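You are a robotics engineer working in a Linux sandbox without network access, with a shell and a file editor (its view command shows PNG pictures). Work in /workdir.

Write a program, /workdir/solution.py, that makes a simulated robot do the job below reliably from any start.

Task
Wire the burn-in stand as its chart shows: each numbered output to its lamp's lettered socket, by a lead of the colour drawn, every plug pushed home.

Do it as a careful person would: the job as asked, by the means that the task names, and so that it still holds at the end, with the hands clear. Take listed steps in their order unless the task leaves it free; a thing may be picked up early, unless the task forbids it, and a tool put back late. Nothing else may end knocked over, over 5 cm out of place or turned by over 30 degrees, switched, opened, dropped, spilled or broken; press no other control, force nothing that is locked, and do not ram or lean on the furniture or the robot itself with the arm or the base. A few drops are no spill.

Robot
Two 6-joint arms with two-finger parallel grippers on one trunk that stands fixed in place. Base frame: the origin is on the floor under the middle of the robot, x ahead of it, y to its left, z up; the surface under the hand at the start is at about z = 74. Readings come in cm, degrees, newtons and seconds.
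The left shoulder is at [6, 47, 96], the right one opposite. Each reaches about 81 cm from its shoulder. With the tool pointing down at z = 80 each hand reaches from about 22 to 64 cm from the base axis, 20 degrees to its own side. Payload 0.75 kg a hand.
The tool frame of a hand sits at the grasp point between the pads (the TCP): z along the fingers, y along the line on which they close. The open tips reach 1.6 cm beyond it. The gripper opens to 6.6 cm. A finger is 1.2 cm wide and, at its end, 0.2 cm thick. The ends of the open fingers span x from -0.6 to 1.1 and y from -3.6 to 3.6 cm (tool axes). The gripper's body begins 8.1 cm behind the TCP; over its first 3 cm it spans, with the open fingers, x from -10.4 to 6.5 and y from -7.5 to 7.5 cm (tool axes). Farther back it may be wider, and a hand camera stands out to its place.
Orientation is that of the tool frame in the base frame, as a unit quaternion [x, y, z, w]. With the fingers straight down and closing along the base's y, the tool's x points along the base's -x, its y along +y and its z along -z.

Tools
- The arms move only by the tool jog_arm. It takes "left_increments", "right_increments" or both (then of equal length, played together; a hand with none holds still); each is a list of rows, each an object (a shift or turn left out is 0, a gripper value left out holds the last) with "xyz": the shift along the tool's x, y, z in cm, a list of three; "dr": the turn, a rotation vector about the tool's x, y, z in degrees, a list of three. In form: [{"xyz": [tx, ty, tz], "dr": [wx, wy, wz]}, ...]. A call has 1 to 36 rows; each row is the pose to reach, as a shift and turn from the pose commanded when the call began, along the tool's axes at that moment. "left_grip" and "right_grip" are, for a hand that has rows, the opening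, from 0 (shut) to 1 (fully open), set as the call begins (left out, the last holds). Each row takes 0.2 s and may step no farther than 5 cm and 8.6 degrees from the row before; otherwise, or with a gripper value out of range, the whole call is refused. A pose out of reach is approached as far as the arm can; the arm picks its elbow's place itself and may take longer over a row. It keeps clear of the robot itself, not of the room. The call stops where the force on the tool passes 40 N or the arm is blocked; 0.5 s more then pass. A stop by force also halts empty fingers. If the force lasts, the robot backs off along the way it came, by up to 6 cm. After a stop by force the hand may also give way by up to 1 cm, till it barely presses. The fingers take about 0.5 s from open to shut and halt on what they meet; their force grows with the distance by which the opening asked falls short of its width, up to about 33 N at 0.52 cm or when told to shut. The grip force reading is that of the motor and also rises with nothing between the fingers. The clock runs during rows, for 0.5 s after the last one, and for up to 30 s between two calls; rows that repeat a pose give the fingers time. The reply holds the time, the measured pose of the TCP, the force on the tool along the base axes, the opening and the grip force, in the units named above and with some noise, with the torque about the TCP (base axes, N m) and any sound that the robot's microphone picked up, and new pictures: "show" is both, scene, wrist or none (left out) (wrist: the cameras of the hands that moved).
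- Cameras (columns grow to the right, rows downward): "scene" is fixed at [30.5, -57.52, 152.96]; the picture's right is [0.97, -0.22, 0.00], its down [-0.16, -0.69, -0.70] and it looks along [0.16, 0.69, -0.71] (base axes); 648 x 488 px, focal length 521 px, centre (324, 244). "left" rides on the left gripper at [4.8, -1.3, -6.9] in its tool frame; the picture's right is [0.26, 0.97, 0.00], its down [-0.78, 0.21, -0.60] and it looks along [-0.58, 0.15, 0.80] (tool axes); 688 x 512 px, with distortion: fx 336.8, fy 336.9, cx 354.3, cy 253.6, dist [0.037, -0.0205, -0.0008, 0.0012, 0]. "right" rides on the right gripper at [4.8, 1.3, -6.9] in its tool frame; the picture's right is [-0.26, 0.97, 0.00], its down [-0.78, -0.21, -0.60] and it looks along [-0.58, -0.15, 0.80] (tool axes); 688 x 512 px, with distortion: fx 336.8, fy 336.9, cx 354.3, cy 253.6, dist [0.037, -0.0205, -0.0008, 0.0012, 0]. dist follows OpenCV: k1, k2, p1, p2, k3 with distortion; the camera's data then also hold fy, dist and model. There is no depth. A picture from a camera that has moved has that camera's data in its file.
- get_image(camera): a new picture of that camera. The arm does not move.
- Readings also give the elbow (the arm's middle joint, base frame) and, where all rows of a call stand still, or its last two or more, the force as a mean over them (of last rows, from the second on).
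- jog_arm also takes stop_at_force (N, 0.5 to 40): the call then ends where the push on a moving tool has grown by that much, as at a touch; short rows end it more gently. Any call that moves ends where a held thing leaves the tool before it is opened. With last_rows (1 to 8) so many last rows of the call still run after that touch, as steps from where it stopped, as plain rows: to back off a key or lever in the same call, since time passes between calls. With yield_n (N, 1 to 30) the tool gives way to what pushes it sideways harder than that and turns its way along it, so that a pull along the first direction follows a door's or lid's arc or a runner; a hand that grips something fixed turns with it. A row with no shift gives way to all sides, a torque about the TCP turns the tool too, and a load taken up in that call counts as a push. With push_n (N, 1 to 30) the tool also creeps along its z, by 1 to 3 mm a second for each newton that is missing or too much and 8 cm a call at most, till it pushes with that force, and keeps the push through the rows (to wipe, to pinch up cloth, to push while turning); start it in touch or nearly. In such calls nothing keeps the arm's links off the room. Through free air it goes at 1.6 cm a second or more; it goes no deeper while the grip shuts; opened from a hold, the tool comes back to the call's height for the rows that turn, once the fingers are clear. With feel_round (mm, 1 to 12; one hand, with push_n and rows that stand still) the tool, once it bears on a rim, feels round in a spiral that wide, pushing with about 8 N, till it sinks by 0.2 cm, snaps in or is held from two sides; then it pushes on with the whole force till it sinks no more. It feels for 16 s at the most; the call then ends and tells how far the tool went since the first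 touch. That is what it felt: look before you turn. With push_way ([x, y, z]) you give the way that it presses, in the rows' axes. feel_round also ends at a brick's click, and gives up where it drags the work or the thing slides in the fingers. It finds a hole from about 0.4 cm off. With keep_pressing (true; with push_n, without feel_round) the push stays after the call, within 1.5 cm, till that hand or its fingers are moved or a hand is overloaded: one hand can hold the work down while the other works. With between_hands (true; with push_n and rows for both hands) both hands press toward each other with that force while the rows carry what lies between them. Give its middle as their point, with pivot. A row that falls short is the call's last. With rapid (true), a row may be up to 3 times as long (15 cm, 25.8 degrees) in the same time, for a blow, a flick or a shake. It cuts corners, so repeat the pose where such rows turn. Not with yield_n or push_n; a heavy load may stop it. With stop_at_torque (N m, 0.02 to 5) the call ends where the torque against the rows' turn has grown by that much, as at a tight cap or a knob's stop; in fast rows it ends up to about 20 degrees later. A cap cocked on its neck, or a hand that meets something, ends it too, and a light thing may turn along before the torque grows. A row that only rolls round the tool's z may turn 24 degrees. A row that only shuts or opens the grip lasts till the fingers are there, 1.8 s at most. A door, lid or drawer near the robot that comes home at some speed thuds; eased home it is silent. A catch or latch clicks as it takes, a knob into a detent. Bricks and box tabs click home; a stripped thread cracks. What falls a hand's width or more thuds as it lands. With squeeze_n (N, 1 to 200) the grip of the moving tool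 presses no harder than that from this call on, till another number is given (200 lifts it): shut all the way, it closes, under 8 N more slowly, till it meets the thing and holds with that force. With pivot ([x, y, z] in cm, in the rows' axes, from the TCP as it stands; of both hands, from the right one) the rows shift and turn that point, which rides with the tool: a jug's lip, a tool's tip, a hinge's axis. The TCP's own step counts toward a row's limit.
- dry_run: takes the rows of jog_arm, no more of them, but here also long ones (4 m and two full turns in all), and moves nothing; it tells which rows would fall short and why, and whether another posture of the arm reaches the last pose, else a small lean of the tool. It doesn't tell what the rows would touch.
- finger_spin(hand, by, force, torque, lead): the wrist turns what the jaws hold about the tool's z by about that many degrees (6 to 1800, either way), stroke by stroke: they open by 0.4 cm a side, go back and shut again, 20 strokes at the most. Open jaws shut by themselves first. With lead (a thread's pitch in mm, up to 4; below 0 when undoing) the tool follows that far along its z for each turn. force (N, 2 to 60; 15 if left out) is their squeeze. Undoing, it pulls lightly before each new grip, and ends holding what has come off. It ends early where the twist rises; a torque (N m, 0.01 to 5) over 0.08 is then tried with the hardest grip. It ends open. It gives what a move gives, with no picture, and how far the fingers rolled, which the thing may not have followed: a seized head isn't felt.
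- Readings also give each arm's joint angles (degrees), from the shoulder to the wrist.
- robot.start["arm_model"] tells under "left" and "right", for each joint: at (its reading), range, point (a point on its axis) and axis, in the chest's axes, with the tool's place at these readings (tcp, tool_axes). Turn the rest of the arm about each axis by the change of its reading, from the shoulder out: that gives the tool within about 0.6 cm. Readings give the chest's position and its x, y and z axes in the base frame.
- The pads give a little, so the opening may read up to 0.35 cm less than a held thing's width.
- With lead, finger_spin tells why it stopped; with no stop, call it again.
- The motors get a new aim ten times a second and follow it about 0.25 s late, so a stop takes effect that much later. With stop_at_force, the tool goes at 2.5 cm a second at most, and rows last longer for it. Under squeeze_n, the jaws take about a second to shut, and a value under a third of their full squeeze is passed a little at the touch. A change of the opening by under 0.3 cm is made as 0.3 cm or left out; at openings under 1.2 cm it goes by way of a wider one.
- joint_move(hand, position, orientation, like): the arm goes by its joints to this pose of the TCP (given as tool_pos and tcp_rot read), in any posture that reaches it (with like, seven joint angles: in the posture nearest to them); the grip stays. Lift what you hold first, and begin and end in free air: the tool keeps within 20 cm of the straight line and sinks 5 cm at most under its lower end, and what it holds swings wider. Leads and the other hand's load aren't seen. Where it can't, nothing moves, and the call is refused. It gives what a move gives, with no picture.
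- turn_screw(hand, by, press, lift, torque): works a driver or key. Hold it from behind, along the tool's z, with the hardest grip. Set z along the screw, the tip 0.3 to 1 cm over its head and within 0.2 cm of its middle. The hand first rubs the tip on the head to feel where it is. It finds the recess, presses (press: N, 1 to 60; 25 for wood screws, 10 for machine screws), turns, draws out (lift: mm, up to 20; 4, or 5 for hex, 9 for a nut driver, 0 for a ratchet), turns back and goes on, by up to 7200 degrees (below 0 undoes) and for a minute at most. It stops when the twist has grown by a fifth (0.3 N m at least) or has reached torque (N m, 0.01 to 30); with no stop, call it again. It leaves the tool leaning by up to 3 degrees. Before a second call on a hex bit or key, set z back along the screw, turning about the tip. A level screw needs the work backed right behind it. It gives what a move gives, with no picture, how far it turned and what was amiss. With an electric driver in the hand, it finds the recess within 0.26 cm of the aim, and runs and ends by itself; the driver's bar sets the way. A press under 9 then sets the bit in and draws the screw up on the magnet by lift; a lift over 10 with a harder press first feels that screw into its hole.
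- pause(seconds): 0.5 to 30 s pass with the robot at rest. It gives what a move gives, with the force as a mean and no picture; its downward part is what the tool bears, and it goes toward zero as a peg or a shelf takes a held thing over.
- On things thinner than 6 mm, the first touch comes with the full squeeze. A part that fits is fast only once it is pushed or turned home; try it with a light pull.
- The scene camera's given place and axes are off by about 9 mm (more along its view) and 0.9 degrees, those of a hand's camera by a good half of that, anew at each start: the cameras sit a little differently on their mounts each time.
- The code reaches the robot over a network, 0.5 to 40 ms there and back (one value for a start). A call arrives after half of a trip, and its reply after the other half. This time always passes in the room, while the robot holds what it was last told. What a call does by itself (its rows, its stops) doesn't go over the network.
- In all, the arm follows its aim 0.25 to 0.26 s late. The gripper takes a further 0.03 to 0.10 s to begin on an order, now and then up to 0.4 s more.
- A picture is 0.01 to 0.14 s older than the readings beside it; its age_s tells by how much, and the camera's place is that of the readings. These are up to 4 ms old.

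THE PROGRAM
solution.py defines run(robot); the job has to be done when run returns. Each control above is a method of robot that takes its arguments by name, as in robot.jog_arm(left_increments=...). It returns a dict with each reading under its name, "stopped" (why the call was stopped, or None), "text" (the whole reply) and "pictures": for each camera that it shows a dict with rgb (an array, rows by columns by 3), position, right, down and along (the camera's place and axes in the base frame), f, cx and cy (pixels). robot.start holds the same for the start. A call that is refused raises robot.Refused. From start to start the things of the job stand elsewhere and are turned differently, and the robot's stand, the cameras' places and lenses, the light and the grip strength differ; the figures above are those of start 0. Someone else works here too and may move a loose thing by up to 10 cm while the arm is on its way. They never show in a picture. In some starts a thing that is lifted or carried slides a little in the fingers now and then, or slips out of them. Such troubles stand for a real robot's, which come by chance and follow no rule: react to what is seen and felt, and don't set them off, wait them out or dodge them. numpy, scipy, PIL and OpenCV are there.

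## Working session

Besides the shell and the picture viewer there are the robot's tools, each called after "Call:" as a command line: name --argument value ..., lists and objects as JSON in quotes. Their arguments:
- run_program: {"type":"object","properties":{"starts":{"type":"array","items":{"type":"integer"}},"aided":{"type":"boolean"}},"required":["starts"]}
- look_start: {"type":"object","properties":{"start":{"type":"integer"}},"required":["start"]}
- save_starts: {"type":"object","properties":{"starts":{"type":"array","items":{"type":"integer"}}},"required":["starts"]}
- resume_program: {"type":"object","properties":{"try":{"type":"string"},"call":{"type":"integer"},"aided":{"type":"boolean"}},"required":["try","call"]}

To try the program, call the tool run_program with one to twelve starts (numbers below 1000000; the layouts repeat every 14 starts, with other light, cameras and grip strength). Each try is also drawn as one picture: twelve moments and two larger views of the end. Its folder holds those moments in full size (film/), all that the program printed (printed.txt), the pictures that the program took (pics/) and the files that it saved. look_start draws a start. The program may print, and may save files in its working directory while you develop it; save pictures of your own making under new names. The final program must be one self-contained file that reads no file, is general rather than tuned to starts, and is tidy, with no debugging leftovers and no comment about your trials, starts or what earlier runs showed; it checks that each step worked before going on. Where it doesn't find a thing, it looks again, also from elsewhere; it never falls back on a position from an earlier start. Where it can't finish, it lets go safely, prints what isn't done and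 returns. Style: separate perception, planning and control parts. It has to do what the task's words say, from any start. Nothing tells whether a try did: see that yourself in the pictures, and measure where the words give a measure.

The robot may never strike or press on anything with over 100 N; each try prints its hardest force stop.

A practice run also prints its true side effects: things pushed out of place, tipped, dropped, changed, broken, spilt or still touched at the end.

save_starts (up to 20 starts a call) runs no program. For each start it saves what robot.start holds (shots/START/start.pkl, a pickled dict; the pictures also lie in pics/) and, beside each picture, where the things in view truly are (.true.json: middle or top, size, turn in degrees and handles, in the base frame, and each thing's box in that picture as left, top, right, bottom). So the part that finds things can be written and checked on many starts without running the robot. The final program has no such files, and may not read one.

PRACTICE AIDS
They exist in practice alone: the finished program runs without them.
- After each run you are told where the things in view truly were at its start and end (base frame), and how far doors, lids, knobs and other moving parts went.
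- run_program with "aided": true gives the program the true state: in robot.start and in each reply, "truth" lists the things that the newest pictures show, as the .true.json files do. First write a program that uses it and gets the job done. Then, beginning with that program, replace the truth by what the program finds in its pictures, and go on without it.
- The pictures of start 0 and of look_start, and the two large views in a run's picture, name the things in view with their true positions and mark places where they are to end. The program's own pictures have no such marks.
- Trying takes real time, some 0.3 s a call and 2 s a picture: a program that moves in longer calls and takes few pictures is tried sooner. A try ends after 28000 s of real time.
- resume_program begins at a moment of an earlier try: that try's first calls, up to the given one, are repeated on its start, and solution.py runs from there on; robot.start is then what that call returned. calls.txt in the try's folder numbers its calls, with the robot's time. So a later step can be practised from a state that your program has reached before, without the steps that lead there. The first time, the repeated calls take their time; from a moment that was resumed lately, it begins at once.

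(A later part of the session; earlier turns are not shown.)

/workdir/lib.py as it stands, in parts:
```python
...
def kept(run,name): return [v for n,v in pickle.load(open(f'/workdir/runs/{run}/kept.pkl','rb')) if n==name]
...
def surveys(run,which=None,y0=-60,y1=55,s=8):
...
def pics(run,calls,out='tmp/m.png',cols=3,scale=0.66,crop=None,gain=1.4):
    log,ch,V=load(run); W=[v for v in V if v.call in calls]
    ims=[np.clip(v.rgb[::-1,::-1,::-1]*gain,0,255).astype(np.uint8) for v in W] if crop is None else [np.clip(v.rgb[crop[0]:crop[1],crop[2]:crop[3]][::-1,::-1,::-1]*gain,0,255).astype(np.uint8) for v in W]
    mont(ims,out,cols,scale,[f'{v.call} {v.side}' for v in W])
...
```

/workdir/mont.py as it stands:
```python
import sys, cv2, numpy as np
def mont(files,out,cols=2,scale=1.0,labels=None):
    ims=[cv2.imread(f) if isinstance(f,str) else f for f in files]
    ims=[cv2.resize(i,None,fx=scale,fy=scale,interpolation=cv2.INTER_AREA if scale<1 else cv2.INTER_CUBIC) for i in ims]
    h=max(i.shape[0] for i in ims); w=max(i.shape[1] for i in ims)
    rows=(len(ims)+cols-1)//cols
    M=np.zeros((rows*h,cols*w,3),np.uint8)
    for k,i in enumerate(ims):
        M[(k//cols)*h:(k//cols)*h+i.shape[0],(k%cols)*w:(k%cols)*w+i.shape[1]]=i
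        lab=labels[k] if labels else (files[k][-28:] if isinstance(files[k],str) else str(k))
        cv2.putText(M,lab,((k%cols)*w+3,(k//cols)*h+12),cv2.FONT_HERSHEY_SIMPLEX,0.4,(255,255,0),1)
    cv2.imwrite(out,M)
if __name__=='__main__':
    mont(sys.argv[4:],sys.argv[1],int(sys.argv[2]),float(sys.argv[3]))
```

View /workdir/runs/010_start3/film.png

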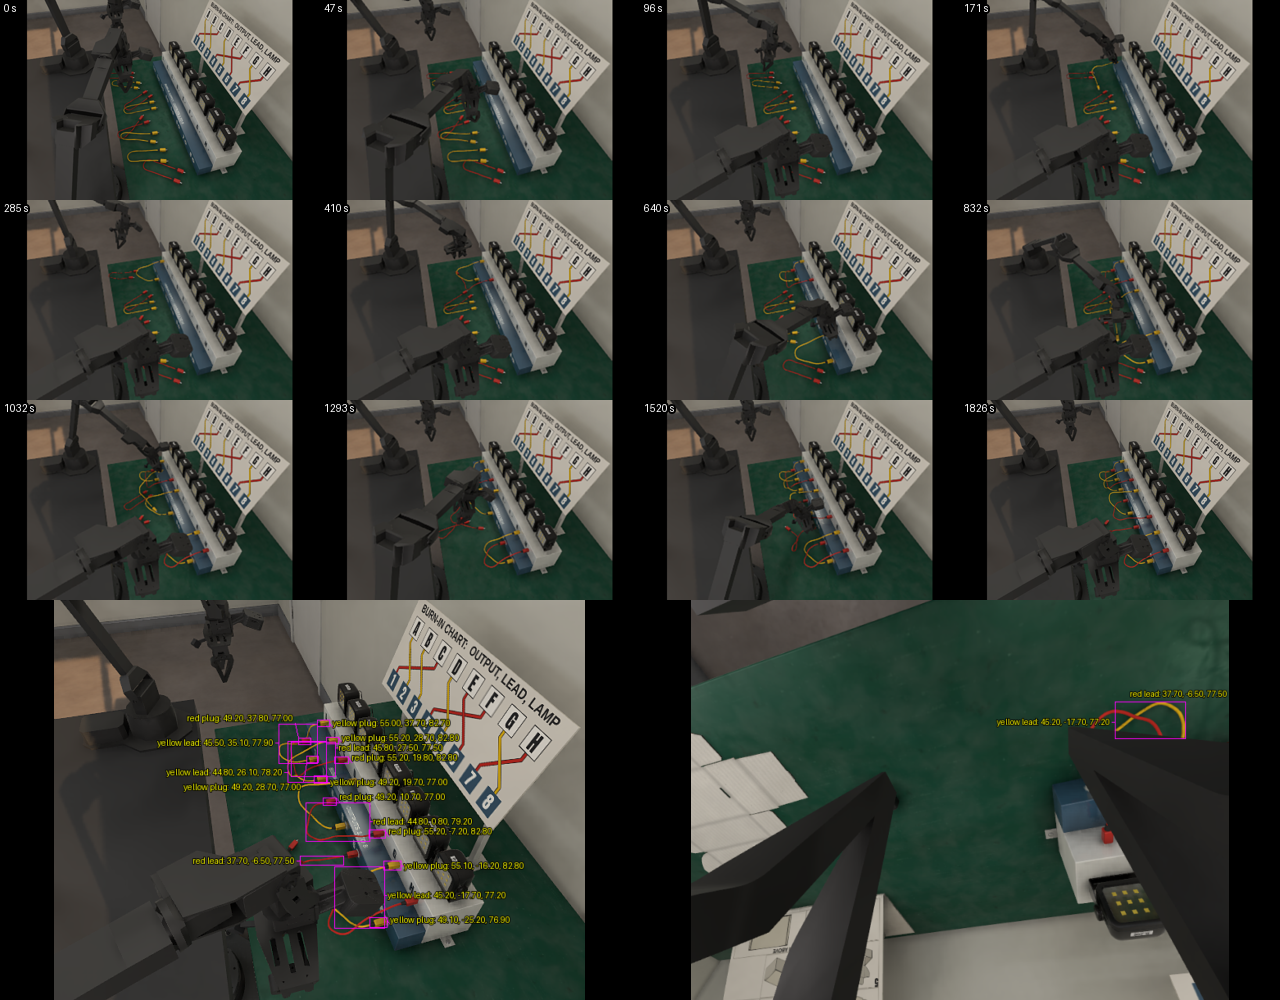

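```bash
cd /workdir && cat > short.sh <<'E'
#!/bin/sh
grep -v -E '^ (approach|half|down|shut|held|near|push|option)|^  --|^LINE|^chart' runs/$1/notes.txt | sed -e 's/doubts \[[^]]*\]//' -e 's/array//' -e 's/ leads .* t / t /' -e 's/  */ /g' | cut -c1-${2:-200}
E
chmod +x short.sh; ./short.sh 010_start3; echo; ./short.sh 010_start6
```

```text
calibrated [8, 5, 4, 5, 6, 6, 5, 5, 4, 9, 3, 0, 4, 5, 8, 5, 6, 3] [0, 1, 2, 3, 4, 5, 6, 7] [50.23 6.48 76.94 0.43] 0.5403378551383519
survey -37 49 14 loose 16 [] t 85.1
survey 25 41 5 loose 7 [] t 104.1
transfer yellow [38.01 31.6 74.73] -27 -> ('REST', ([42.23, 37.95, 74.69]), 30) left lean 8 grip 0 cost 1.3 down [0. 0.] call 43
survey 25 41 5 loose 7 [] t 145.8
transfer yellow [41.91 37.87 74.78] 20 -> (1, 0) left lean 28 grip 0 cost 0.0 down [0. 0.] call 57
survey 21 46 5 loose 7 [((1, 0), None, 4)] t 199.9
transfer yellow [37.49 27.21 75.04] -102 -> (0, 1) left lean 28 grip 0 cost 0.0 down [0. 0.] call 79
survey 17 45 5 loose 6 [((0, 1), (1, 0), 5)] t 259.3
transfer red [35.79 41.95 74.72] -17 -> ('REST', ([39.23, 42.9 , 74.69]), 30) left lean 8 grip 0 cost 1.2 down [0. 0.] call 102
survey 17 45 5 loose 6 [((0, 1), (1, 0), 5)] t 293.7
transfer red [34.63 37.47 74.77] -4 -> (1, 2) left lean 28 grip 0 cost 0.9 down [0. 0.] call 116
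survey -37 49 14 loose 13 [((0, 1), (1, 0), 5), ((1, 2), None, 4)] t 377.5
survey 12 46 6 loose 6 [((0, 1), (1, 0), 5), ((1, 2), None, 4)] t 400.6
transfer red [39.14 40.56 74.81] 105 -> (0, 0) left lean 22 grip 0 cost 0.4 down [ 0.03 -3.5 ] call 157
survey -37 49 14 loose 12 [((0, 1), (1, 0), 8), ((0, 0), (1, 2), 5)] t 483.9
survey -10 8 5 loose 9 [((1, 2), None, None)] t 506.4
STEP SETBACK the lead is no longer where it was
survey -37 49 14 loose 12 [((0, 1), (1, 0), 7), ((0, 0), (1, 2), 5)] t 540.5
survey -28 -13 5 loose 6 [] t 558.8
transfer yellow [ 38.74 -21.05 74.75] -20 -> (0, 7) right lean 28 grip 1 cost 0.0 down [0. 0.] call 216
survey -33 -8 5 loose 5 [((0, 7), None, 3)] t 614.2
transfer yellow [ 40.84 -16.74 74.66] 41 -> (1, 6) right lean 16 grip 0 cost 0.7 down [0. 0.] call 238
survey -37 49 14 loose 10 [((0, 1), (1, 0), 8), ((0, 0), (1, 2), 5), ((0, 7), (1, 6), 5)] t 688.9
survey -14 14 5 loose 9 [((0, 1), None, None), ((1, 2), None, None), ((0, 7), (1, 6), 5)] t 710.2
transfer yellow [38.74 -6.14 74.62] -2 -> (1, 3) left lean 28 grip 0 cost 0.0 down [0. 0.] call 276
survey -37 49 14 loose 9 [((0, 1), (1, 0), 7), ((0, 0), (1, 2), 5), ((0, 7), (1, 6), 5), ((1, 3), None, 4)] t 794.3
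survey -6 19 5 loose 7 [((0, 1), None, None), ((1, 2), None, None), ((1, 6), None, None), ((1, 3), None, 4)] t 816.7
transfer yellow [39.18 -9.02 74.79] -103 -> (0, 4) left lean 35 grip 0 cost 0.4 down [0. 0.] call 315
survey -34 -13 5 loose 2 [((0, 7), (1, 6), 5), ((0, 4), None, None)] t 882.6
transfer red [ 44.29 -27.01 74.64] -39 -> (0, 6) right lean 28 grip 0 cost 0.0 down [ 0.03 -3.5 ] call 340
survey -33 -8 5 loose 1 [((0, 7), (1, 6), 5), ((0, 4), None, None), ((0, 6), None, 3)] t 946.0
transfer red [ 41.77 -30.61 74.62] -49 -> (1, 7) right lean 28 grip 0 cost 0.0 down [0. 0.] call 366
survey 6 32 5 loose 6 [((0, 1), (1, 0), 9), ((0, 0), (1, 2), 6), ((0, 4), (1, 3), 6)] t 1002.0
transfer yellow [42.12 13.94 74.73] -4 -> (1, 1) left lean 28 grip 3 cost 0.0 down [0. 0.] call 389
survey -37 49 14 loose 5 [((0, 1), (1, 0), 8), ((0, 0), (1, 2), 5), ((0, 7), (1, 6), 4), ((0, 4), (1, 3), 5), ((0, 6), (1, 7), 5), ((1, 1), None, 4)] t 1084.1
survey 12 37 5 loose 5 [((0, 1), (1, 0), 7), ((0, 0), (1, 2), 5), ((0, 4), (1, 3), 6), ((1, 1), None, 4)] t 1106.1
transfer yellow [42.21 8.55 74.69] -74 -> (0, 2) left lean 28 grip 1 cost 0.0 down [0. 0.] call 428
 STOPPED 434 stopped in row 24 (left hand): the force on the tool changed by as much as was asked; the commanded pose now lies on the row's line, as far along as t
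SETBACK the arm was stopped on its way call 435
STEP SETBACK the arm was stopped on its way
survey 12 37 5 loose 6 [((0, 1), (1, 0), 9), ((0, 0), (1, 2), 6), ((0, 4), (1, 3), 6), ((1, 1), None, 6)] t 1152.3
transfer yellow [45.09 17.03 75.37] -100 -> (0, 2) left lean 28 grip 0 cost 0.0 down [0. 0.] call 444
survey -10 30 7 loose 4 [((0, 1), (1, 0), 8), ((0, 0), (1, 2), 6), ((1, 6), None, None), ((0, 4), (1, 3), 6), ((0, 6), None, None), ((0, 2), (1, 1), 7)] t 1217.6
transfer red [40.23 24.2 74.69] 0 -> ('REST', ([42.23, -4.55, 74.69]), 0) left lean 35 grip 2 cost 0.4 down [0. 0.] call 469
survey -10 30 7 loose 4 [((0, 1), (1, 0), 9), ((0, 0), (1, 2), 6), ((1, 6), None, None), ((0, 4), (1, 3), 6), ((0, 6), None, None), ((0, 2), (1, 1), 6)] t 1282.9
STEP SETBACK the lead is no longer where it was
survey -37 49 14 loose 4 [((0, 1), (1, 0), 8), ((0, 0), (1, 2), 6), ((0, 7), (1, 6), 5), ((0, 4), (1, 3), 6), ((0, 6), (1, 7), 5), ((0, 2), (1, 1), 7)] t 1319.6
survey -10 22 6 loose 4 [((0, 1), None, None), ((1, 2), None, None), ((1, 6), None, None), ((0, 4), (1, 3), 6), ((0, 6), None, None), ((0, 2), (1, 1), 6)] t 1344.1
transfer red [38.99 18.62 74.8 ] 61 -> (0, 3) left lean 28 grip 0 cost 0.0 down [ 0.03 -3.5 ] call 510
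survey -15 19 6 loose 4 [((0, 1), None, None), ((1, 2), None, None), ((0, 7), (1, 6), 5), ((0, 4), (1, 3), 6), ((0, 6), (1, 7), 5), ((0, 2), (1, 1), 7), ((0, 3), None, 4)] t 1413.5
transfer red [42.27 -4.17 74.49] -18 -> (1, 5) right lean 28 grip 0 cost 0.0 down [0. 0.] call 535
survey -10 8 5 loose 2 [((1, 2), None, None), ((1, 6), None, None), ((0, 4), (1, 3), 8), ((0, 6), None, None), ((1, 7), None, None), ((0, 2), None, None), ((0, 3), (1, 5), 5)] t 1476.8
transfer red [34.3 4.62 74.73] 45 -> (0, 5) right lean 28 grip 0 cost 0.0 down [0. 0.] call 558
survey -15 10 5 loose 2 [((1, 2), None, None), ((0, 7), (1, 6), 5), ((0, 4), (1, 3), 7), ((0, 6), (1, 7), 6), ((0, 2), None, None), ((0, 3), (1, 5), 5), ((0, 5), None, 15)] t 1548.6
transfer red [36.77 -2.46 74.59] 130 -> ('REST', ([36.23, 1.95, 74.69]), 0) right lean 28 grip 0 cost 0.0 down [0. 0.] call 582
survey -15 10 5 loose 3 [((1, 2), None, None), ((0, 7), (1, 6), 5), ((0, 4), (1, 3), 7), ((0, 6), (1, 7), 6), ((0, 2), None, None), ((0, 3), (1, 5), 5), ((0, 5), None, None)] t 1602.2
survey -37 23 10 loose 1 [((0, 1), None, None), ((0, 0), (1, 2), 6), ((0, 7), (1, 6), 5), ((0, 4), (1, 3), 7), ((0, 6), (1, 7), 5), ((0, 2), (1, 1), 6), ((0, 3), (1, 5), 5), ((0, 5), None, None)] t 16
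STEP SETBACK the lead's other plug is not to be seen
survey -15 10 5 loose 3 [((1, 2), None, None), ((0, 7), (1, 6), 5), ((0, 4), (1, 3), 7), ((0, 6), (1, 7), 5), ((0, 2), None, None), ((0, 3), (1, 5), 5), ((0, 5), None, None)] t 1651.4
survey -37 23 10 loose 1 [((0, 1), None, None), ((0, 0), (1, 2), 6), ((0, 7), (1, 6), 5), ((0, 4), (1, 3), 6), ((0, 6), (1, 7), 5), ((0, 2), (1, 1), 7), ((0, 3), (1, 5), 5), ((0, 5), None, None)] t 16
STEP SETBACK the lead's other plug is not to be seen
survey -15 10 5 loose 3 [((1, 2), None, None), ((0, 7), (1, 6), 5), ((0, 4), (1, 3), 7), ((0, 6), (1, 7), 6), ((0, 2), None, None), ((0, 3), (1, 5), 5), ((0, 5), None, None)] t 1701.6
survey -37 23 10 loose 1 [((0, 1), None, None), ((0, 0), (1, 2), 6), ((0, 7), (1, 6), 5), ((0, 4), (1, 3), 6), ((0, 6), (1, 7), 5), ((0, 2), (1, 1), 6), ((0, 3), (1, 5), 5), ((0, 5), None, None)] t 17
STEP SETBACK the lead's other plug is not to be seen
survey -15 10 5 loose 3 [((1, 2), None, None), ((0, 7), (1, 6), 5), ((0, 4), (1, 3), 7), ((0, 6), (1, 7), 6), ((0, 2), None, None), ((0, 3), (1, 5), 5), ((0, 5), None, None)] t 1752.0
survey -37 23 10 loose 1 [((0, 1), None, None), ((0, 0), (1, 2), 6), ((0, 7), (1, 6), 5), ((0, 4), (1, 3), 6), ((0, 6), (1, 7), 5), ((0, 2), (1, 1), 6), ((0, 3), (1, 5), 5), ((0, 5), None, None)] t 17
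STEP SETBACK the lead's other plug is not to be seen
survey -29 41 12 loose 1 [((0, 1), (1, 0), 7), ((0, 0), (1, 2), 6), ((0, 7), (1, 6), 5), ((0, 4), (1, 3), 6), ((0, 6), (1, 7), 5), ((0, 2), (1, 1), 6), ((0, 3), (1, 5), 5), ((0, 5), None, None)] t 181

calibrated [6, 0, 0, 5, 3, 8, 4, 4, 3, 9, 7, 5, 7, 8, 9, 6, 6, 5] [0, 1, 2, 3, 4, 5, 6, 7] [50.23 -8.73 76.78 0.08] 0.5775279888055782
survey -52 34 14 loose 16 [] t 84.6
survey 9 26 5 loose 8 [] t 103.7
transfer yellow [35.63 12.09 74.47] -10 -> (0, 1) left lean 28 grip 0 cost 0.0 down [0. 0.] call 43
survey 6 31 5 loose 7 [((0, 1), None, 4)] t 160.6
transfer yellow [38.22 18.6 74.54] 51 -> (1, 0) left lean 28 grip 0 cost 0.0 down [0. 0.] call 65
survey 2 35 6 loose 6 [((0, 1), (1, 0), 5)] t 217.9
transfer red [44.58 28.6 74.52] 38 -> (1, 2) left lean 28 grip 0 cost 0.0 down [0. 0.] call 88
survey -3 31 6 loose 7 [((0, 1), (1, 0), 5), ((1, 2), None, 4)] t 282.9
transfer red [41.54 26.39 74.67] 100 -> (0, 0) left lean 22 grip 1 cost 0.4 down [ 0. -3.5] call 112
survey -7 17 5 loose 7 [((0, 1), (1, 0), 7), ((0, 0), (1, 2), 7)] t 354.1
transfer yellow [43.82 -0.15 74.56] -33 -> (1, 1) left lean 28 grip 0 cost 0.0 down [0. 0.] call 139
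survey -3 22 5 loose 5 [((0, 1), (1, 0), 7), ((0, 0), (1, 2), 6), ((1, 1), None, 4)] t 420.1
transfer yellow [42.98 -3.83 74.5 ] -92 -> (0, 2) left lean 22 grip 0 cost 0.4 down [0. 0.] call 163
survey -28 -1 5 loose 8 [((0, 1), None, None), ((1, 2), None, None), ((1, 1), None, None), ((0, 2), None, None)] t 492.3
transfer yellow [ 40.15 -20.58 74.61] 7 -> (1, 3) right lean 28 grip 0 cost 0.0 down [0. 0.] call 192
survey -21 4 5 loose 6 [((0, 1), None, None), ((1, 2), None, None), ((0, 2), (1, 1), 6), ((1, 3), None, 4)] t 557.6
transfer yellow [ 41.14 -25.33 74.58] -86 -> (0, 4) right lean 28 grip 0 cost 0.0 down [0. 0.] call 216
survey -25 -7 5 loose 5 [((1, 2), None, None), ((0, 2), None, None), ((0, 4), (1, 3), 5)] t 627.0
transfer red [40.49 -8.26 74.83] 13 -> (0, 5) right lean 28 grip 0 cost 0.0 down [0. 0.] call 243
SETBACK something is in the way of the fingers call 248
STEP SETBACK something is in the way of the fingers
survey -25 11 7 loose 6 [((0, 1), (1, 0), 35), ((0, 0), (1, 2), 7), ((0, 2), (1, 1), 7), ((0, 4), (1, 3), 5)] t 663.3
transfer red [36.88 3.87 74.66] -27 -> ('REST', ([ 36.23, -12.24, 74.53]), -30) left lean 35 grip 0 cost 0.4 down [0. 0.] call 258
survey -25 11 7 loose 8 [((0, 1), None, None), ((1, 0), None, None), ((0, 0), (1, 2), 6), ((0, 2), (1, 1), 6), ((0, 4), (1, 3), 5)] t 721.1
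transfer red [39.15 6.29 74.59] 37 -> (0, 3) right lean 28 grip 0 cost 0.0 down [ 0. -3.5] call 275
survey -30 4 6 loose 6 [((0, 1), None, None), ((1, 2), None, None), ((1, 1), None, None), ((0, 2), None, None), ((0, 4), (1, 3), 5), ((0, 3), None, 4)] t 792.9
transfer red [ 36.95 -12.35 74.66] -57 -> (1, 5) right lean 28 grip 0 cost 0.0 down [0. 0.] call 299
survey -43 -28 5 loose 4 [((0, 4), None, None), ((1, 5), None, None)] t 859.8
transfer yellow [ 44.74 -31.91 74.6 ] 5 -> (1, 6) right lean 28 grip 0 cost 0.0 down [0. 0.] call 323
survey -48 -23 5 loose 3 [((0, 4), None, None), ((1, 5), None, None), ((1, 6), None, 5)] t 915.9
transfer yellow [ 43.5 -38.02 74.64] -3 -> (0, 7) right lean 22 grip 0 cost 1.0 down [0. 0.] call 346
 HEARD 363 pop
SETBACK the plug would not go in call 386
STEP SETBACK the plug would not go in
survey -48 -23 5 loose 0 [((0, 4), None, None), ((1, 5), None, None), ((1, 6), None, None)] t 1014.9
survey -61 -1 9 loose 2 [((0, 1), None, None), ((1, 2), None, None), ((1, 1), None, None), ((0, 2), None, None), ((0, 4), (1, 3), 5), ((0, 3), (1, 5), 6), ((1, 6), None, None)] t 1034.7
STEP SETBACK the lead's other plug is not to be seen
survey -52 34 14 loose 3 [((0, 1), (1, 0), 7), ((0, 0), (1, 2), 5), ((0, 2), (1, 1), 5), ((0, 4), (1, 3), 5), ((0, 3), (1, 5), 5), ((1, 6), None, 6)] t 1072.8
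survey -48 -23 5 loose 1 [((0, 4), None, None), ((1, 5), None, None), ((1, 6), None, 4)] t 1095.4
transfer yellow [ 31.95 -41.62 74.76] -115 -> (0, 7) right lean 22 grip 0 cost 0.6 down [0. 0.] call 424
survey -52 34 14 loose 2 [((0, 1), (1, 0), 7), ((0, 0), (1, 2), 5), ((0, 2), (1, 1), 5), ((0, 4), (1, 3), 5), ((0, 3), (1, 5), 4), ((0, 7), (1, 6), 5)] t 1193.0
STEP SETBACK no lead is to be seen
survey -52 34 14 loose 2 [((0, 1), (1, 0), 7), ((0, 0), (1, 2), 5), ((0, 2), (1, 1), 5), ((0, 4), (1, 3), 5), ((0, 3), (1, 5), 5), ((0, 7), (1, 6), 5)] t 1235.6
survey -25 -5 5 loose 1 [((1, 2), None, None), ((0, 2), None, None), ((0, 4), (1, 3), 6), ((0, 3), (1, 5), 4), ((1, 6), None, None)] t 1257.1
STEP SETBACK the lead is no longer where it was
survey -52 34 14 loose 2 [((0, 1), (1, 0), 7), ((0, 0), (1, 2), 6), ((0, 2), (1, 1), 5), ((0, 4), (1, 3), 5), ((0, 3), (1, 5), 4), ((0, 7), (1, 6), 5)] t 1292.5
STEP SETBACK no lead is to be seen
survey -52 34 14 loose 2 [((0, 1), (1, 0), 7), ((0, 0), (1, 2), 5), ((0, 2), (1, 1), 5), ((0, 4), (1, 3), 5), ((0, 3), (1, 5), 4), ((0, 7), (1, 6), 5)] t 1332.8
STEP SETBACK no lead is to be seen
 HEARD 514 thud
survey -52 34 14 loose 3 [((0, 1), (1, 0), 6), ((0, 0), (1, 2), 5), ((0, 2), (1, 1), 5), ((0, 4), (1, 3), 5), ((0, 3), (1, 5), 4), ((0, 7), (1, 6), 5)] t 1372.9
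STEP SETBACK no lead is to be seen
survey -52 34 14 loose 3 [((0, 1), (1, 0), 7), ((0, 0), (1, 2), 5), ((0, 2), (1, 1), 5), ((0, 4), (1, 3), 5), ((0, 3), (1, 5), 4), ((0, 7), (1, 6), 4)] t 1414.4
STEP SETBACK no lead is to be seen
survey -52 34 14 loose 3 [((0, 1), (1, 0), 7), ((0, 0), (1, 2), 5), ((0, 2), (1, 1), 5), ((0, 4), (1, 3), 5), ((0, 3), (1, 5), 5), ((0, 7), (1, 6), 4)] t 1456.2
STEP SETBACK no lead is to be seen
survey -52 34 14 loose 3 [((0, 1), (1, 0), 7), ((0, 0), (1, 2), 5), ((0, 2), (1, 1), 5), ((0, 4), (1, 3), 5), ((0, 3), (1, 5), 4), ((0, 7), (1, 6), 4)] t 1497.3
STEP SETBACK no lead is to be seen
survey -52 34 14 loose 3 [((0, 1), (1, 0), 7), ((0, 0), (1, 2), 5), ((0, 2), (1, 1), 5), ((0, 4), (1, 3), 5), ((0, 3), (1, 5), 4), ((0, 7), (1, 6), 4)] t 1538.0
STEP SETBACK no lead is to be seen
survey -52 34 14 loose 3 [((0, 1), (1, 0), 7), ((0, 0), (1, 2), 5), ((0, 2), (1, 1), 5), ((0, 4), (1, 3), 5), ((0, 3), (1, 5), 4), ((0, 7), (1, 6), 4)] t 1578.0
STEP SETBACK no lead is to be seen
survey -44 26 12 loose 3 [((0, 1), (1, 0), 7), ((0, 0), (1, 2), 6), ((0, 2), (1, 1), 5), ((0, 4), (1, 3), 5), ((0, 3), (1, 5), 4), ((0, 7), (1, 6), 4)] t 1615.3
```

```bash
cd /workdir && ./short.sh 010_start2; grep -E "Mem" tmp/top.log | awk '{print $3}' | tr '\n' ' '; grep -- '-- t' runs/010_start3/notes.txt | tail -1
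```

```text
calibrated [9, 7, 4, 4, 6, 7, 6, 5, 7, 8, 3, 0, 5, 5, 7, 5, 5, 5] [0, 1, 2, 3, 4, 5, 6, 7] [50.91 6.86 76.93 0.71] 0.37697772771898314
survey -36 50 14 loose 16 [] t 85.6
survey -11 14 5 loose 11 [] t 108.0
transfer yellow [39.33 -3.49 74.73] 16 -> ('REST', ([42.91, 3.8 , 74.68]), 0) right lean 35 grip 0 cost 0.4 down [0. 0.] call 44
survey -11 14 5 loose 12 [] t 153.8
transfer yellow [41.24 -7.1 74.75] -36 -> (0, 4) left lean 28 grip 0 cost 0.0 down [0. 0.] call 59
survey -6 19 5 loose 12 [((0, 4), None, 4)] t 215.4
transfer yellow [44.93 5.31 74.8 ] -7 -> (1, 3) left lean 28 grip 0 cost 0.0 down [0. 0.] call 82
survey -36 50 14 loose 15 [((0, 4), (1, 3), 5)] t 296.9
survey -10 16 5 loose 9 [((0, 4), (1, 3), 5)] t 318.1
transfer red [45.32 8.79 74.7 ] -15 -> ('REST', ([39.91, -4.27, 74.68]), 0) left lean 28 grip 0 cost 0.0 down [0. 0.] call 122
survey -10 16 5 loose 9 [((0, 4), (1, 3), 5)] t 368.1
transfer red [40.14 -3.73 75.17] -34 -> (0, 5) right lean 28 grip 0 cost 0.0 down [0. 0.] call 137
survey -15 10 5 loose 9 [((0, 4), (1, 3), 6), ((0, 5), None, 6)] t 427.1
transfer red [47.8 13.24 74.73] 41 -> (1, 4) left lean 35 grip 0 cost 0.7 down [0. 0.] call 161
survey -10 24 6 loose 9 [((0, 4), (1, 3), 6), ((0, 5), (1, 4), 8)] t 490.1
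transfer red [37.8 20.79 74.75] -13 -> (0, 3) left lean 28 grip 0 cost 0.0 down [-0.04 3.5 ] call 185
survey -15 19 6 loose 10 [((0, 4), (1, 3), 7), ((0, 5), (1, 4), 8), ((0, 3), None, 5)] t 564.3
STEP SETBACK no hand can take the plug there
survey -15 19 6 loose 10 [((0, 4), (1, 3), 7), ((0, 5), (1, 4), 8), ((0, 3), None, 5)] t 590.6
STEP SETBACK no hand can take the plug there
survey -15 19 6 loose 10 [((0, 4), (1, 3), 7), ((0, 5), (1, 4), 7), ((0, 3), None, 5)] t 616.9
STEP SETBACK no hand can take the plug there
survey -15 19 6 loose 10 [((0, 4), (1, 3), 7), ((0, 5), (1, 4), 7), ((0, 3), None, 5)] t 643.7
STEP SETBACK no hand can take the plug there
survey 14 32 5 loose 8 [((0, 4), None, None), ((1, 3), None, None), ((1, 4), None, None), ((0, 3), None, None)] t 666.0
transfer yellow [45.69 21.95 74.66] -9 -> (1, 1) left lean 28 grip 0 cost 0.0 down [0. 0.] call 240
survey 12 37 5 loose 6 [((0, 4), None, None), ((1, 3), None, None), ((1, 4), None, None), ((0, 3), None, None), ((1, 1), None, 4)] t 729.0
transfer yellow [45.8 16.44 74.85] -62 -> (0, 2) left lean 22 grip 0 cost 0.4 down [0. 0.] call 266
SETBACK the fingers did not close on the plug alone call 272
STEP SETBACK the fingers did not close on the plug alone
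survey 12 37 5 loose 6 [((0, 4), (1, 3), 23), ((1, 4), None, None), ((0, 3), None, None), ((1, 1), None, 4)] t 763.0
transfer yellow [45.87 16.4 74.88] -65 -> (0, 2) left lean 22 grip 6 cost 0.4 down [0. 0.] call 279
SETBACK the fingers did not close on the plug alone call 285
STEP SETBACK the fingers did not close on the plug alone
survey 12 37 5 loose 5 [((0, 4), None, None), ((1, 3), None, None), ((1, 4), None, None), ((0, 3), None, None), ((1, 1), None, 4)] t 797.8
transfer yellow [45.83 16.56 74.89] -65 -> (0, 2) left lean 22 grip 1 cost 0.4 down [0. 0.] call 292
survey -36 50 14 loose 9 [((0, 4), (1, 3), 7), ((0, 5), (1, 4), 8), ((0, 3), None, 5), ((0, 2), (1, 1), 4)] t 873.1
survey 24 41 5 loose 4 [((1, 3), None, None), ((0, 3), None, None), ((0, 2), (1, 1), 5)] t 896.3
transfer yellow [43.29 26.9 74.76] 22 -> (0, 1) left lean 28 grip 0 cost 0.0 down [ 0.04 -3.5 ] call 330
survey 21 46 5 loose 4 [((1, 3), None, None), ((0, 3), None, 16), ((0, 2), (1, 1), 5), ((0, 1), None, 4)] t 947.5
transfer yellow [42.66 31.87 74.81] 10 -> (1, 0) left lean 28 grip 7 cost 0.0 down [0. 0.] call 352
 STOPPED 368 stopped in row 13 (left hand): the force on the tool passed its limit at 40 N (the readings are from after the stop); the commanded pose is now the me
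SETBACK the arm was stopped on its way call 369
 REACH 370 ["left hand out of reach, approached as far as the arm can: row 1 (row 1: the arm can't take that pose from this posture; short by 0.0 cm and 4.0 degrees)"]
STEP SETBACK the arm was stopped on its way
survey 21 46 5 loose 4 [((1, 3), None, None), ((0, 3), None, None), ((0, 2), (1, 1), 7), ((0, 1), None, None)] t 1017.4
survey -1 59 9 loose 4 [((0, 4), (1, 3), 7), ((0, 5), (1, 4), 8), ((0, 3), None, 6), ((0, 2), (1, 1), 6), ((0, 1), None, 24)] t 1043.4
transfer yellow [46.56 34.85 75.16] 42 -> (1, 0) left lean 28 grip 0 cost 0.0 down [0. 0.] call 387
SETBACK the plug is no longer where it was call 391
STEP SETBACK the plug is no longer where it was
survey 21 46 5 loose 5 [((1, 3), None, None), ((0, 3), None, None), ((0, 2), (1, 1), 8), ((0, 1), None, None)] t 1075.9
survey -1 59 9 loose 5 [((0, 4), (1, 3), 7), ((0, 5), (1, 4), 8), ((0, 3), None, 5), ((0, 2), (1, 1), 7), ((0, 1), None, 8)] t 1102.5
transfer yellow [45.14 36.07 74.95] 82 -> (1, 0) left lean 16 grip 0 cost 0.7 down [0. 0.] call 408
 HEARD 414 pop
 STOPPED 457 stopped in row 6 (left hand): the force on the tool passed its limit at 42 N (the readings are from after the stop); the commanded pose is now the mea
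SETBACK the arm was stopped on its way call 458
STEP SETBACK the arm was stopped on its way
survey 21 46 5 loose 6 [((1, 3), None, None), ((0, 3), None, None), ((1, 1), None, None), ((0, 2), None, 35), ((0, 1), None, None)] t 1237.9
survey -1 59 9 loose 6 [((0, 4), (1, 3), 7), ((0, 5), (1, 4), 8), ((0, 3), None, None), ((1, 1), None, None), ((0, 2), None, 38), ((0, 1), None, 28)] t 1266.0
STEP SETBACK the lead's other plug is not to be seen
survey 17 44 5 loose 6 [((1, 3), None, None), ((0, 3), None, None), ((0, 2), None, 7), ((0, 1), (1, 1), 26)] t 1289.0
transfer red [37.14 36.6 74.65] 25 -> (1, 2) left lean 28 grip 0 cost 0.0 down [0. 0.] call 483
survey 12 46 6 loose 4 [((0, 4), (1, 3), 27), ((1, 4), None, None), ((0, 3), None, None), ((1, 1), None, None), ((0, 2), None, 28), ((0, 1), None, 9), ((1, 2), None, 3)] t 1361.3
transfer red [36.01 39.18 74.68] 120 -> (0, 0) left lean 22 grip 0 cost 0.4 down [0. 0.] call 511
survey 21 46 5 loose 5 [((1, 3), None, None), ((0, 3), None, None), ((0, 2), None, 8), ((0, 1), (1, 1), 18), ((0, 0), (1, 2), 5)] t 1431.6
survey -1 59 9 loose 4 [((0, 4), (1, 3), 7), ((0, 5), (1, 4), 8), ((0, 3), None, 6), ((1, 1), None, None), ((0, 2), None, 8), ((0, 1), None, 10), ((0, 0), (1, 2), 4)] t 1459.5
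transfer yellow [43.59 37.61 74.91] 80 -> (1, 0) left lean 28 grip 0 cost 0.0 down [0. 0.] call 548
SETBACK the fingers did not close on the plug alone call 555
STEP SETBACK the fingers did not close on the plug alone
survey -15 19 6 loose 6 [((0, 4), (1, 3), 7), ((0, 5), (1, 4), 8), ((0, 3), None, 5), ((1, 1), None, None), ((0, 2), None, None), ((0, 1), None, None), ((1, 2), None, None)] t 1509.4
STEP SETBACK no hand can take the plug there
survey -28 -13 5 loose 4 [((0, 4), None, None), ((0, 5), None, None), ((1, 4), None, None)] t 1534.0
transfer yellow [ 43.11 -20.63 74.69] 15 -> (0, 7) right lean 28 grip 0 cost 0.0 down [0. 0.] call 569
survey -33 -8 5 loose 4 [((0, 4), None, None), ((0, 5), None, None), ((1, 4), None, None), ((0, 7), None, 5)] t 1598.9
transfer yellow [ 41.86 -16.03 74.7 ] 21 -> (1, 6) right lean 28 grip 0 cost 0.0 down [0. 0.] call 599
survey -28 42 12 loose 5 [((0, 4), (1, 3), 7), ((0, 5), (1, 4), 8), ((0, 3), None, 5), ((1, 1), None, None), ((0, 2), None, 7), ((0, 1), None, None), ((0, 0), (1, 2), 4), ((0, 7), (1, 6), 5)] t 1702.5
319 654 960 998 999 1006 1002 973 985 991 995 1097 1092 966 979 990 990 1000 1006 1011 1007 1012 1000 995 1037 842 818 856 869 879 863 895 830 717 491 344   -- t 1826.0 675 cpu 233.067053498
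```

```bash
cd /workdir
for s in 0 2 3 6; do grep -E '^ push' runs/010_start$s/notes.txt | grep snap | awk '{print $2}' | tr '\n' ' '; echo; done; grep -E '^ (near|push|held|shut|down|half|approach)' runs/010_start0/notes.txt | head -60 | cut -c1-170
```

```text
19 19 25 25 25 19 25 
19 25 25 19 19 19 19 19 25 19 19 25 
19 19 25 19 19 19 19 25 19 19 25 19 19 19 19 
19 19 19 31 19 25 25 19 19 25 25 31 
 approach 1 [ 0.18 -0.01 -0.19 -2.4   7.48 -1.4 ] 0.94 3.1 z 0.61
 approach 2 [ 0.23 -0.01 -0.26 -2.61  7.49 -1.35] 0.93 6.1 z 0.53
 half [-0.06  0.07 -0.02  0.14 -0.03  0.2 ]
 down [-0.07  0.03 -0.04  0.07 -0.03 -0.02] [-0.1  1.   1.7]
 shut 1.18 [-0.14  0.12 -0.07  0.18  0.19  0.27]
 held [-0.09 -0.01  0.03 -1.75  0.65 -0.63] 0.9 2.5 1.18
 held [ 0.04  0.03 -0.   -1.12  0.37  0.04] 0.9 2.6 1.18
 near 1.8 [-1.81  0.09 -0.04] [ 0.32 -0.42 -0.68 -0.42  0.08  0.24] [0.   0.04 0.02]
 near 1.35 [-1.44  0.04 -0.08] [-0.27 -0.45 -0.77  0.11  0.08 -0.32] [0.   0.04 0.02]
 push 2 [-0.8  -0.05 -0.05] [-3.67  0.69  0.59] None call 53
 push 7 [-0.64 -0.05 -0.05] [-7.17  0.63 -1.57] None call 54
 push 13 [-0.42 -0.06 -0.06] [-11.12   0.39  -1.73] None call 55
 push 19 [ 0.03 -0.08 -0.07] [-13.21  -1.    -5.89] snap call 56
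 approach 1 [ 0.07  0.25 -0.17 -7.81  1.69 -1.72] 0.93 3.1 z 0.56
 approach 2 [ 0.07  0.25 -0.18 -8.55  1.26 -1.86] 0.93 6.1 z 0.55
 half [-0.04  0.05 -0.08  0.25  0.15  0.01]
 down [-0.16 -0.   -0.01 -0.11  0.22  0.24] [-1.1  0.9  2.1]
 shut 1.18 [-0.18 -0.02 -0.   -0.09  0.22  0.22]
 held [-0.05  0.02 -0.06 -1.72 -1.48 -0.14] 0.91 2.5 1.18
 held [-0.02  0.01 -0.01 -1.27 -0.03  0.1 ] 0.91 2.5 1.18
 near 1.8 [-1.78  0.02 -0.05] [ 0.26 -0.49 -0.77 -0.58 -0.16  0.31] [0.   0.06 0.01]
 near 1.35 [-1.43 -0.04 -0.02] [-0.35 -0.41 -0.94  0.   -0.07 -0.35] [0.   0.06 0.01]
 push 2 [-0.8  -0.01 -0.1 ] [-4.42  0.25 -0.57] None call 75
 push 7 [-0.59 -0.02 -0.08] [-8.45  0.17 -1.92] None call 76
 push 13 [-0.4  -0.02 -0.09] [-11.77  -0.47  -2.06] None call 77
 push 19 [-0.01 -0.05 -0.11] [-13.59  -0.87  -4.62] snap call 78
 approach 1 [ 0.12  0.05 -0.11 -4.    1.04 -0.37] 0.95 3.1 z 0.58
 approach 2 [ 0.09  0.05 -0.08 -4.49  1.69 -0.3 ] 0.94 6.1 z 0.62
 half [-0.09 -0.    0.03 -0.05  0.22 -0.14]
 down [ 0.01  0.1   0.07  0.2  -0.31 -0.25] [-1.8  0.5  0.5]
 shut 1.18 [-0.1   0.07  0.03  0.09 -0.17  0.06]
 held [ 0.03 -0.01 -0.03 -1.88  0.49 -1.04] 0.9 2.4 1.18
 held [-0.04  0.02  0.   -1.16  0.46 -0.17] 0.9 2.4 1.18
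 near 1.8 [-1.73  0.22 -0.08] [ 0.37 -0.64 -0.74 -0.32 -0.23  0.43] [0.   0.06 0.01]
 near 1.35 [-1.52 -0.05 -0.16] [-0.31 -0.62 -1.11  0.43  0.15 -0.8 ] [0.   0.06 0.01]
 held [ 0.07  0.01 -0.05 -1.04 -0.69  0.19] 0.91 2.4 1.18
 near 1.8 [-1.73  0.03  0.02] [-0.21 -0.5  -1.11  0.13  0.07 -0.4 ] [0.   0.06 0.01]
 near 1.35 [-1.39 -0.07  0.01] [-0.21 -0.47 -1.05 -0.26  0.05 -0.12] [0.   0.06 0.01]
 push 2 [-0.69  0.08  0.02] [-4.05  1.82 -0.05] None call 102
 push 7 [-0.57 -0.09 -0.11] [-8.2   1.5  -0.93] None call 103
 push 13 [-0.37 -0.11 -0.13] [-12.45   1.16  -2.7 ] None call 104
 push 19 [-0.24 -0.14 -0.13] [-15.79  -1.01  -2.84] None call 105
 push 25 [ 0.18 -0.13 -0.13] [-17.39  -1.65  -6.13] snap call 106
 approach 1 [-0.04  0.19 -0.15 -2.02 -1.48 -2.79] 0.93 1.8 z 0.71
 approach 2 [-0.03  0.14 -0.11 -2.99 -1.59 -3.07] 0.94 4.8 z 0.75
 half [ 0.11 -0.03  0.07 -0.06 -0.24 -0.32]
 down [-0.42  0.16 -0.14  0.18  0.8   0.27] [-1.8  0.8  1.5]
 shut 1.18 [-0.42  0.19 -0.14  0.12  0.9   0.23]
 held [-0.16 -0.01 -0.1  -1.75  0.83 -0.21] 0.92 2.7 1.18
 held [ 0.   -0.   -0.04 -1.35  0.32  0.11] 0.93 2.8 1.18
 near 1.8 [-1.8   0.02 -0.03] [ 0.27 -0.32 -0.93 -0.29  0.12  0.28] [ 0.    0.05 -0.  ]
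 near 1.35 [-1.26 -0.05  0.02] [-0.27 -0.43 -0.64 -0.17 -0.13  0.2 ] [ 0.    0.05 -0.  ]
 push 2 [-0.82 -0.02 -0.03] [-6.47 -0.28  2.4 ] None call 127
 push 7 [-0.7  -0.04 -0.03] [-10.02  -0.39   1.87] None call 128
 push 13 [-0.53 -0.05 -0.05] [-12.86  -1.06  -1.45] None call 129
 push 19 [-0.19 -0.06 -0.02] [-13.69  -1.75  -4.42] None call 130
 push 25 [-0.02 -0.07 -0.06] [-21.22  -1.71  -3.85] snap call 131
 approach 1 [ 0.13 -0.   -0.12 -0.89  9.35 -0.34] 0.93 3.2 z 0.62
 approach 2 [ 0.22  0.   -0.2  -1.27  9.42 -0.48] 0.92 6.2 z 0.55
 half [-0.15 -0.01 -0.14  0.07  0.39  0.03]
```

```bash
cd /workdir && cat > an11.py <<'E'
exec(open('lib.py').read())
ims=[]
for run,k in (('010_start0',-1),('010_start3',-1),('010_start6',-1),('010_start2',-1)):
    n=len(kept(run,'survey'))
    ims+=surveys(run,[n-1],y0=-55,y1=52,s=9)
mont(ims,'tmp/m.png',1,1.0)
E
python3 an11.py
```

```text
(no output)
```

View /workdir/tmp/m.png

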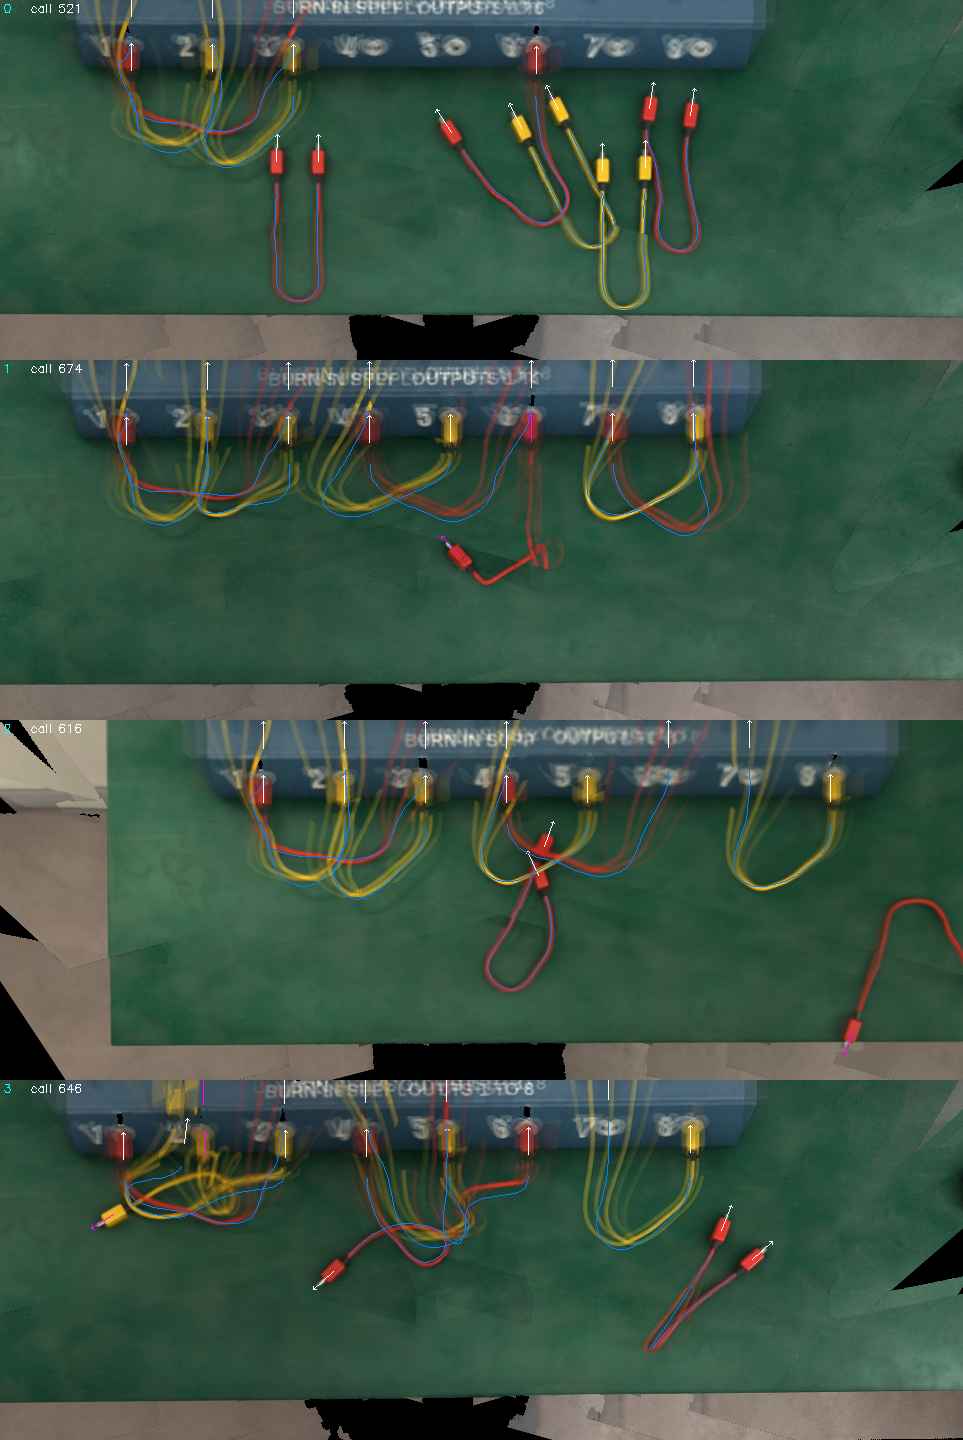

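```bash
cd /workdir && awk '/call 323/,/call 386/' runs/010_start6/notes.txt | cut -c1-170 | grep -v "^ near 1.8"; cat > an11.py <<'E'
exec(open('lib.py').read())
run='010_start6'
calls=[c for c,n,p in kept(run,'survey')]; print(calls)
ims=surveys(run,[k for k,c in enumerate(calls) if 320<c<426],y0=-62,y1=-10,s=9)
mont(ims,'tmp/m.png',3,1.0)
pics(run,range(346,389),'tmp/m2.png',cols=4,scale=0.5)
E
python3 an11.py
```

```text
transfer yellow [ 44.74 -31.91  74.6 ] 5 -> (1, 6) right lean 28 grip 0 cost 0.0 down [0. 0.] call 323
 approach 1 [-0.04  0.02 -0.18  1.79 12.63  0.6 ] 0.92 3.0 z 0.65
 approach 2 [ 0.06  0.02 -0.24  2.18 12.58  0.78] 0.92 6.1 z 0.59
 half [-0.03 -0.08  0.03 -0.01 -0.19  0.27]
 down [-0.23  0.04 -0.16  0.18  0.47 -0.1 ] [-0.5  0.3  1. ]
 shut 1.19 [-0.24  0.05 -0.15  0.12  0.24  0.16]
 held [ 0.18 -0.06 -0.14  1.45  1.48 -0.77] 0.91 2.4 1.19
 held [ 0.07 -0.02 -0.05  0.9  -0.75 -0.39] 0.92 2.4 1.19
 near 1.35 [-1.34 -0.15  0.02] [-0.39 -0.36 -0.97 -0.25 -0.2  -0.12] [ 0.   -0.1  -0.01]
 push 2 [-0.56 -0.23  0.07] [-3.92 -1.31  0.43] None call 333
 push 7 [-0.34 -0.06 -0.18] [-7.82 -0.54 -1.64] None call 334
 push 13 [-0.13 -0.07 -0.2 ] [-12.05  -0.22  -2.98] None call 335
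 push 19 [ 0.   -0.07 -0.19] [-18.26  -0.42  -1.34] None call 336
 push 25 [ 0.36 -0.09 -0.19] [-13.8    1.97  -7.33] snap call 337
  -- t 904.9 341 cpu 73.03603031
LINE (7, 6, 1) None
survey -48 -23 5 loose 3 doubts [4, 4, 5] [((0, 4), None, None), ((1, 5), None, None), ((1, 6), None, 5)] leads  r-8/0 r-40/0 t 915.9
 option [ 43.5  -38.02  74.64] -3 (0, 7) cost 0 grip 4.0 1.0
transfer yellow [ 43.5  -38.02  74.64] -3 -> (0, 7) right lean 22 grip 0 cost 1.0 down [0. 0.] call 346
 approach 1 [-0.21  0.13 -0.05  4.97 14.13  1.56] 0.94 3.1 z 0.81
 approach 2 [-0.17  0.11 -0.09  4.17 14.73  1.04] 0.93 6.1 z 0.77
 half [-0.13  0.03 -0.02 -0.26  0.34  0.2 ]
 down [-0.04 -0.15 -0.22  0.12  0.27 -0.26] [-3.6 -0.4  6.9]
 shut 1.19 [-0.13 -0.17 -0.11  0.13  0.57 -0.23]
 held [ -0.21  -0.02   0.42   1.78 -10.95  -1.16] 0.91 2.9 1.19
 held [-0.07 -0.01  0.12  1.63 -0.91 -0.99] 0.92 2.9 1.19
 near 1.35 [-1.34  0.03  0.12] [-0.62 -0.39 -1.16 -0.42 -0.31 -0.22] [ 0.   -0.02 -0.04]
 push 2 [-1.13  0.02  0.01] [-14.39   0.11   6.75] None call 356
 push 7 [-1.13  0.02  0.01] [-17.19   0.2    6.8 ] None call 357
 push 13 [-1.12  0.02  0.01] [-21.5    1.05   3.84] None call 358
 push 19 [-1.11  0.01 -0.  ] [-26.17   0.5    3.37] None call 359
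 push 25 [-1.1  0.   0. ] [-32.39  -0.17   2.33] None call 360
 push 31 [-0.72 -0.11  0.19] [-34.14   1.34   4.14] None call 361
   HEARD 363 pop
 held [-0.11  0.01  0.06  1.33  0.4   0.09] 0.91 2.9 1.19
 held [ 0.01 -0.01 -0.03  1.31  0.23 -0.39] 0.92 2.9 1.19
 near 1.35 [-1.39 -0.11 -0.  ] [-0.34 -0.17 -1.2  -0.54  0.11 -0.11] [ 0.   -0.01 -0.01]
 push 2 [-1.16 -0.18 -0.26] [-10.14  -0.29   2.41] None call 367
 push 7 [-1.16 -0.17 -0.26] [-12.8    0.11   0.3 ] None call 368
 push 13 [-1.15 -0.18 -0.26] [-17.32  -0.21  -1.08] None call 369
 push 19 [-1.15 -0.18 -0.27] [-22.46   0.28  -1.39] None call 370
 push 25 [-1.14 -0.18 -0.27] [-26.86   0.14  -2.02] None call 371
 push 31 [-1.13 -0.17 -0.26] [-31.31  -0.02  -2.22] None call 372
 held [ 0.13 -0.   -0.12  0.81 -1.19  0.83] 0.93 3.0 1.19
 held [ 0.01 -0.01 -0.02  0.64  0.17  0.18] 0.93 3.0 1.19
 near 1.35 [-1.48 -0.05 -0.01] [-0.35 -0.26 -0.9  -0.46 -0.35 -0.08] [ 0.   -0.02 -0.01]
 push 2 [-1.01 -0.03 -0.05] [-8.11  0.54  2.22] None call 378
 push 7 [-1.   -0.01 -0.06] [-12.82   0.1    2.27] None call 379
 push 13 [-0.99 -0.01 -0.06] [-18.87  -0.72   2.38] None call 380
 push 19 [-0.98 -0.01 -0.06] [-24.23   0.58   2.92] None call 381
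 push 25 [-0.97 -0.01 -0.06] [-27.57   0.38   2.5 ] None call 382
 push 31 [-0.96 -0.   -0.05] [-34.3    0.63   2.21] None call 383
 held [-0.04 -0.01  0.02  0.86 -0.51 -0.22] 0.92 3.0 1.19
SETBACK the plug would not go in call 386
[38, 43, 65, 88, 112, 139, 163, 192, 216, 243, 258, 275, 299, 323, 346, 394, 403, 418, 424, 463, 478, 483, 498, 513, 528, 543, 558, 573, 588, 603, 616]
```

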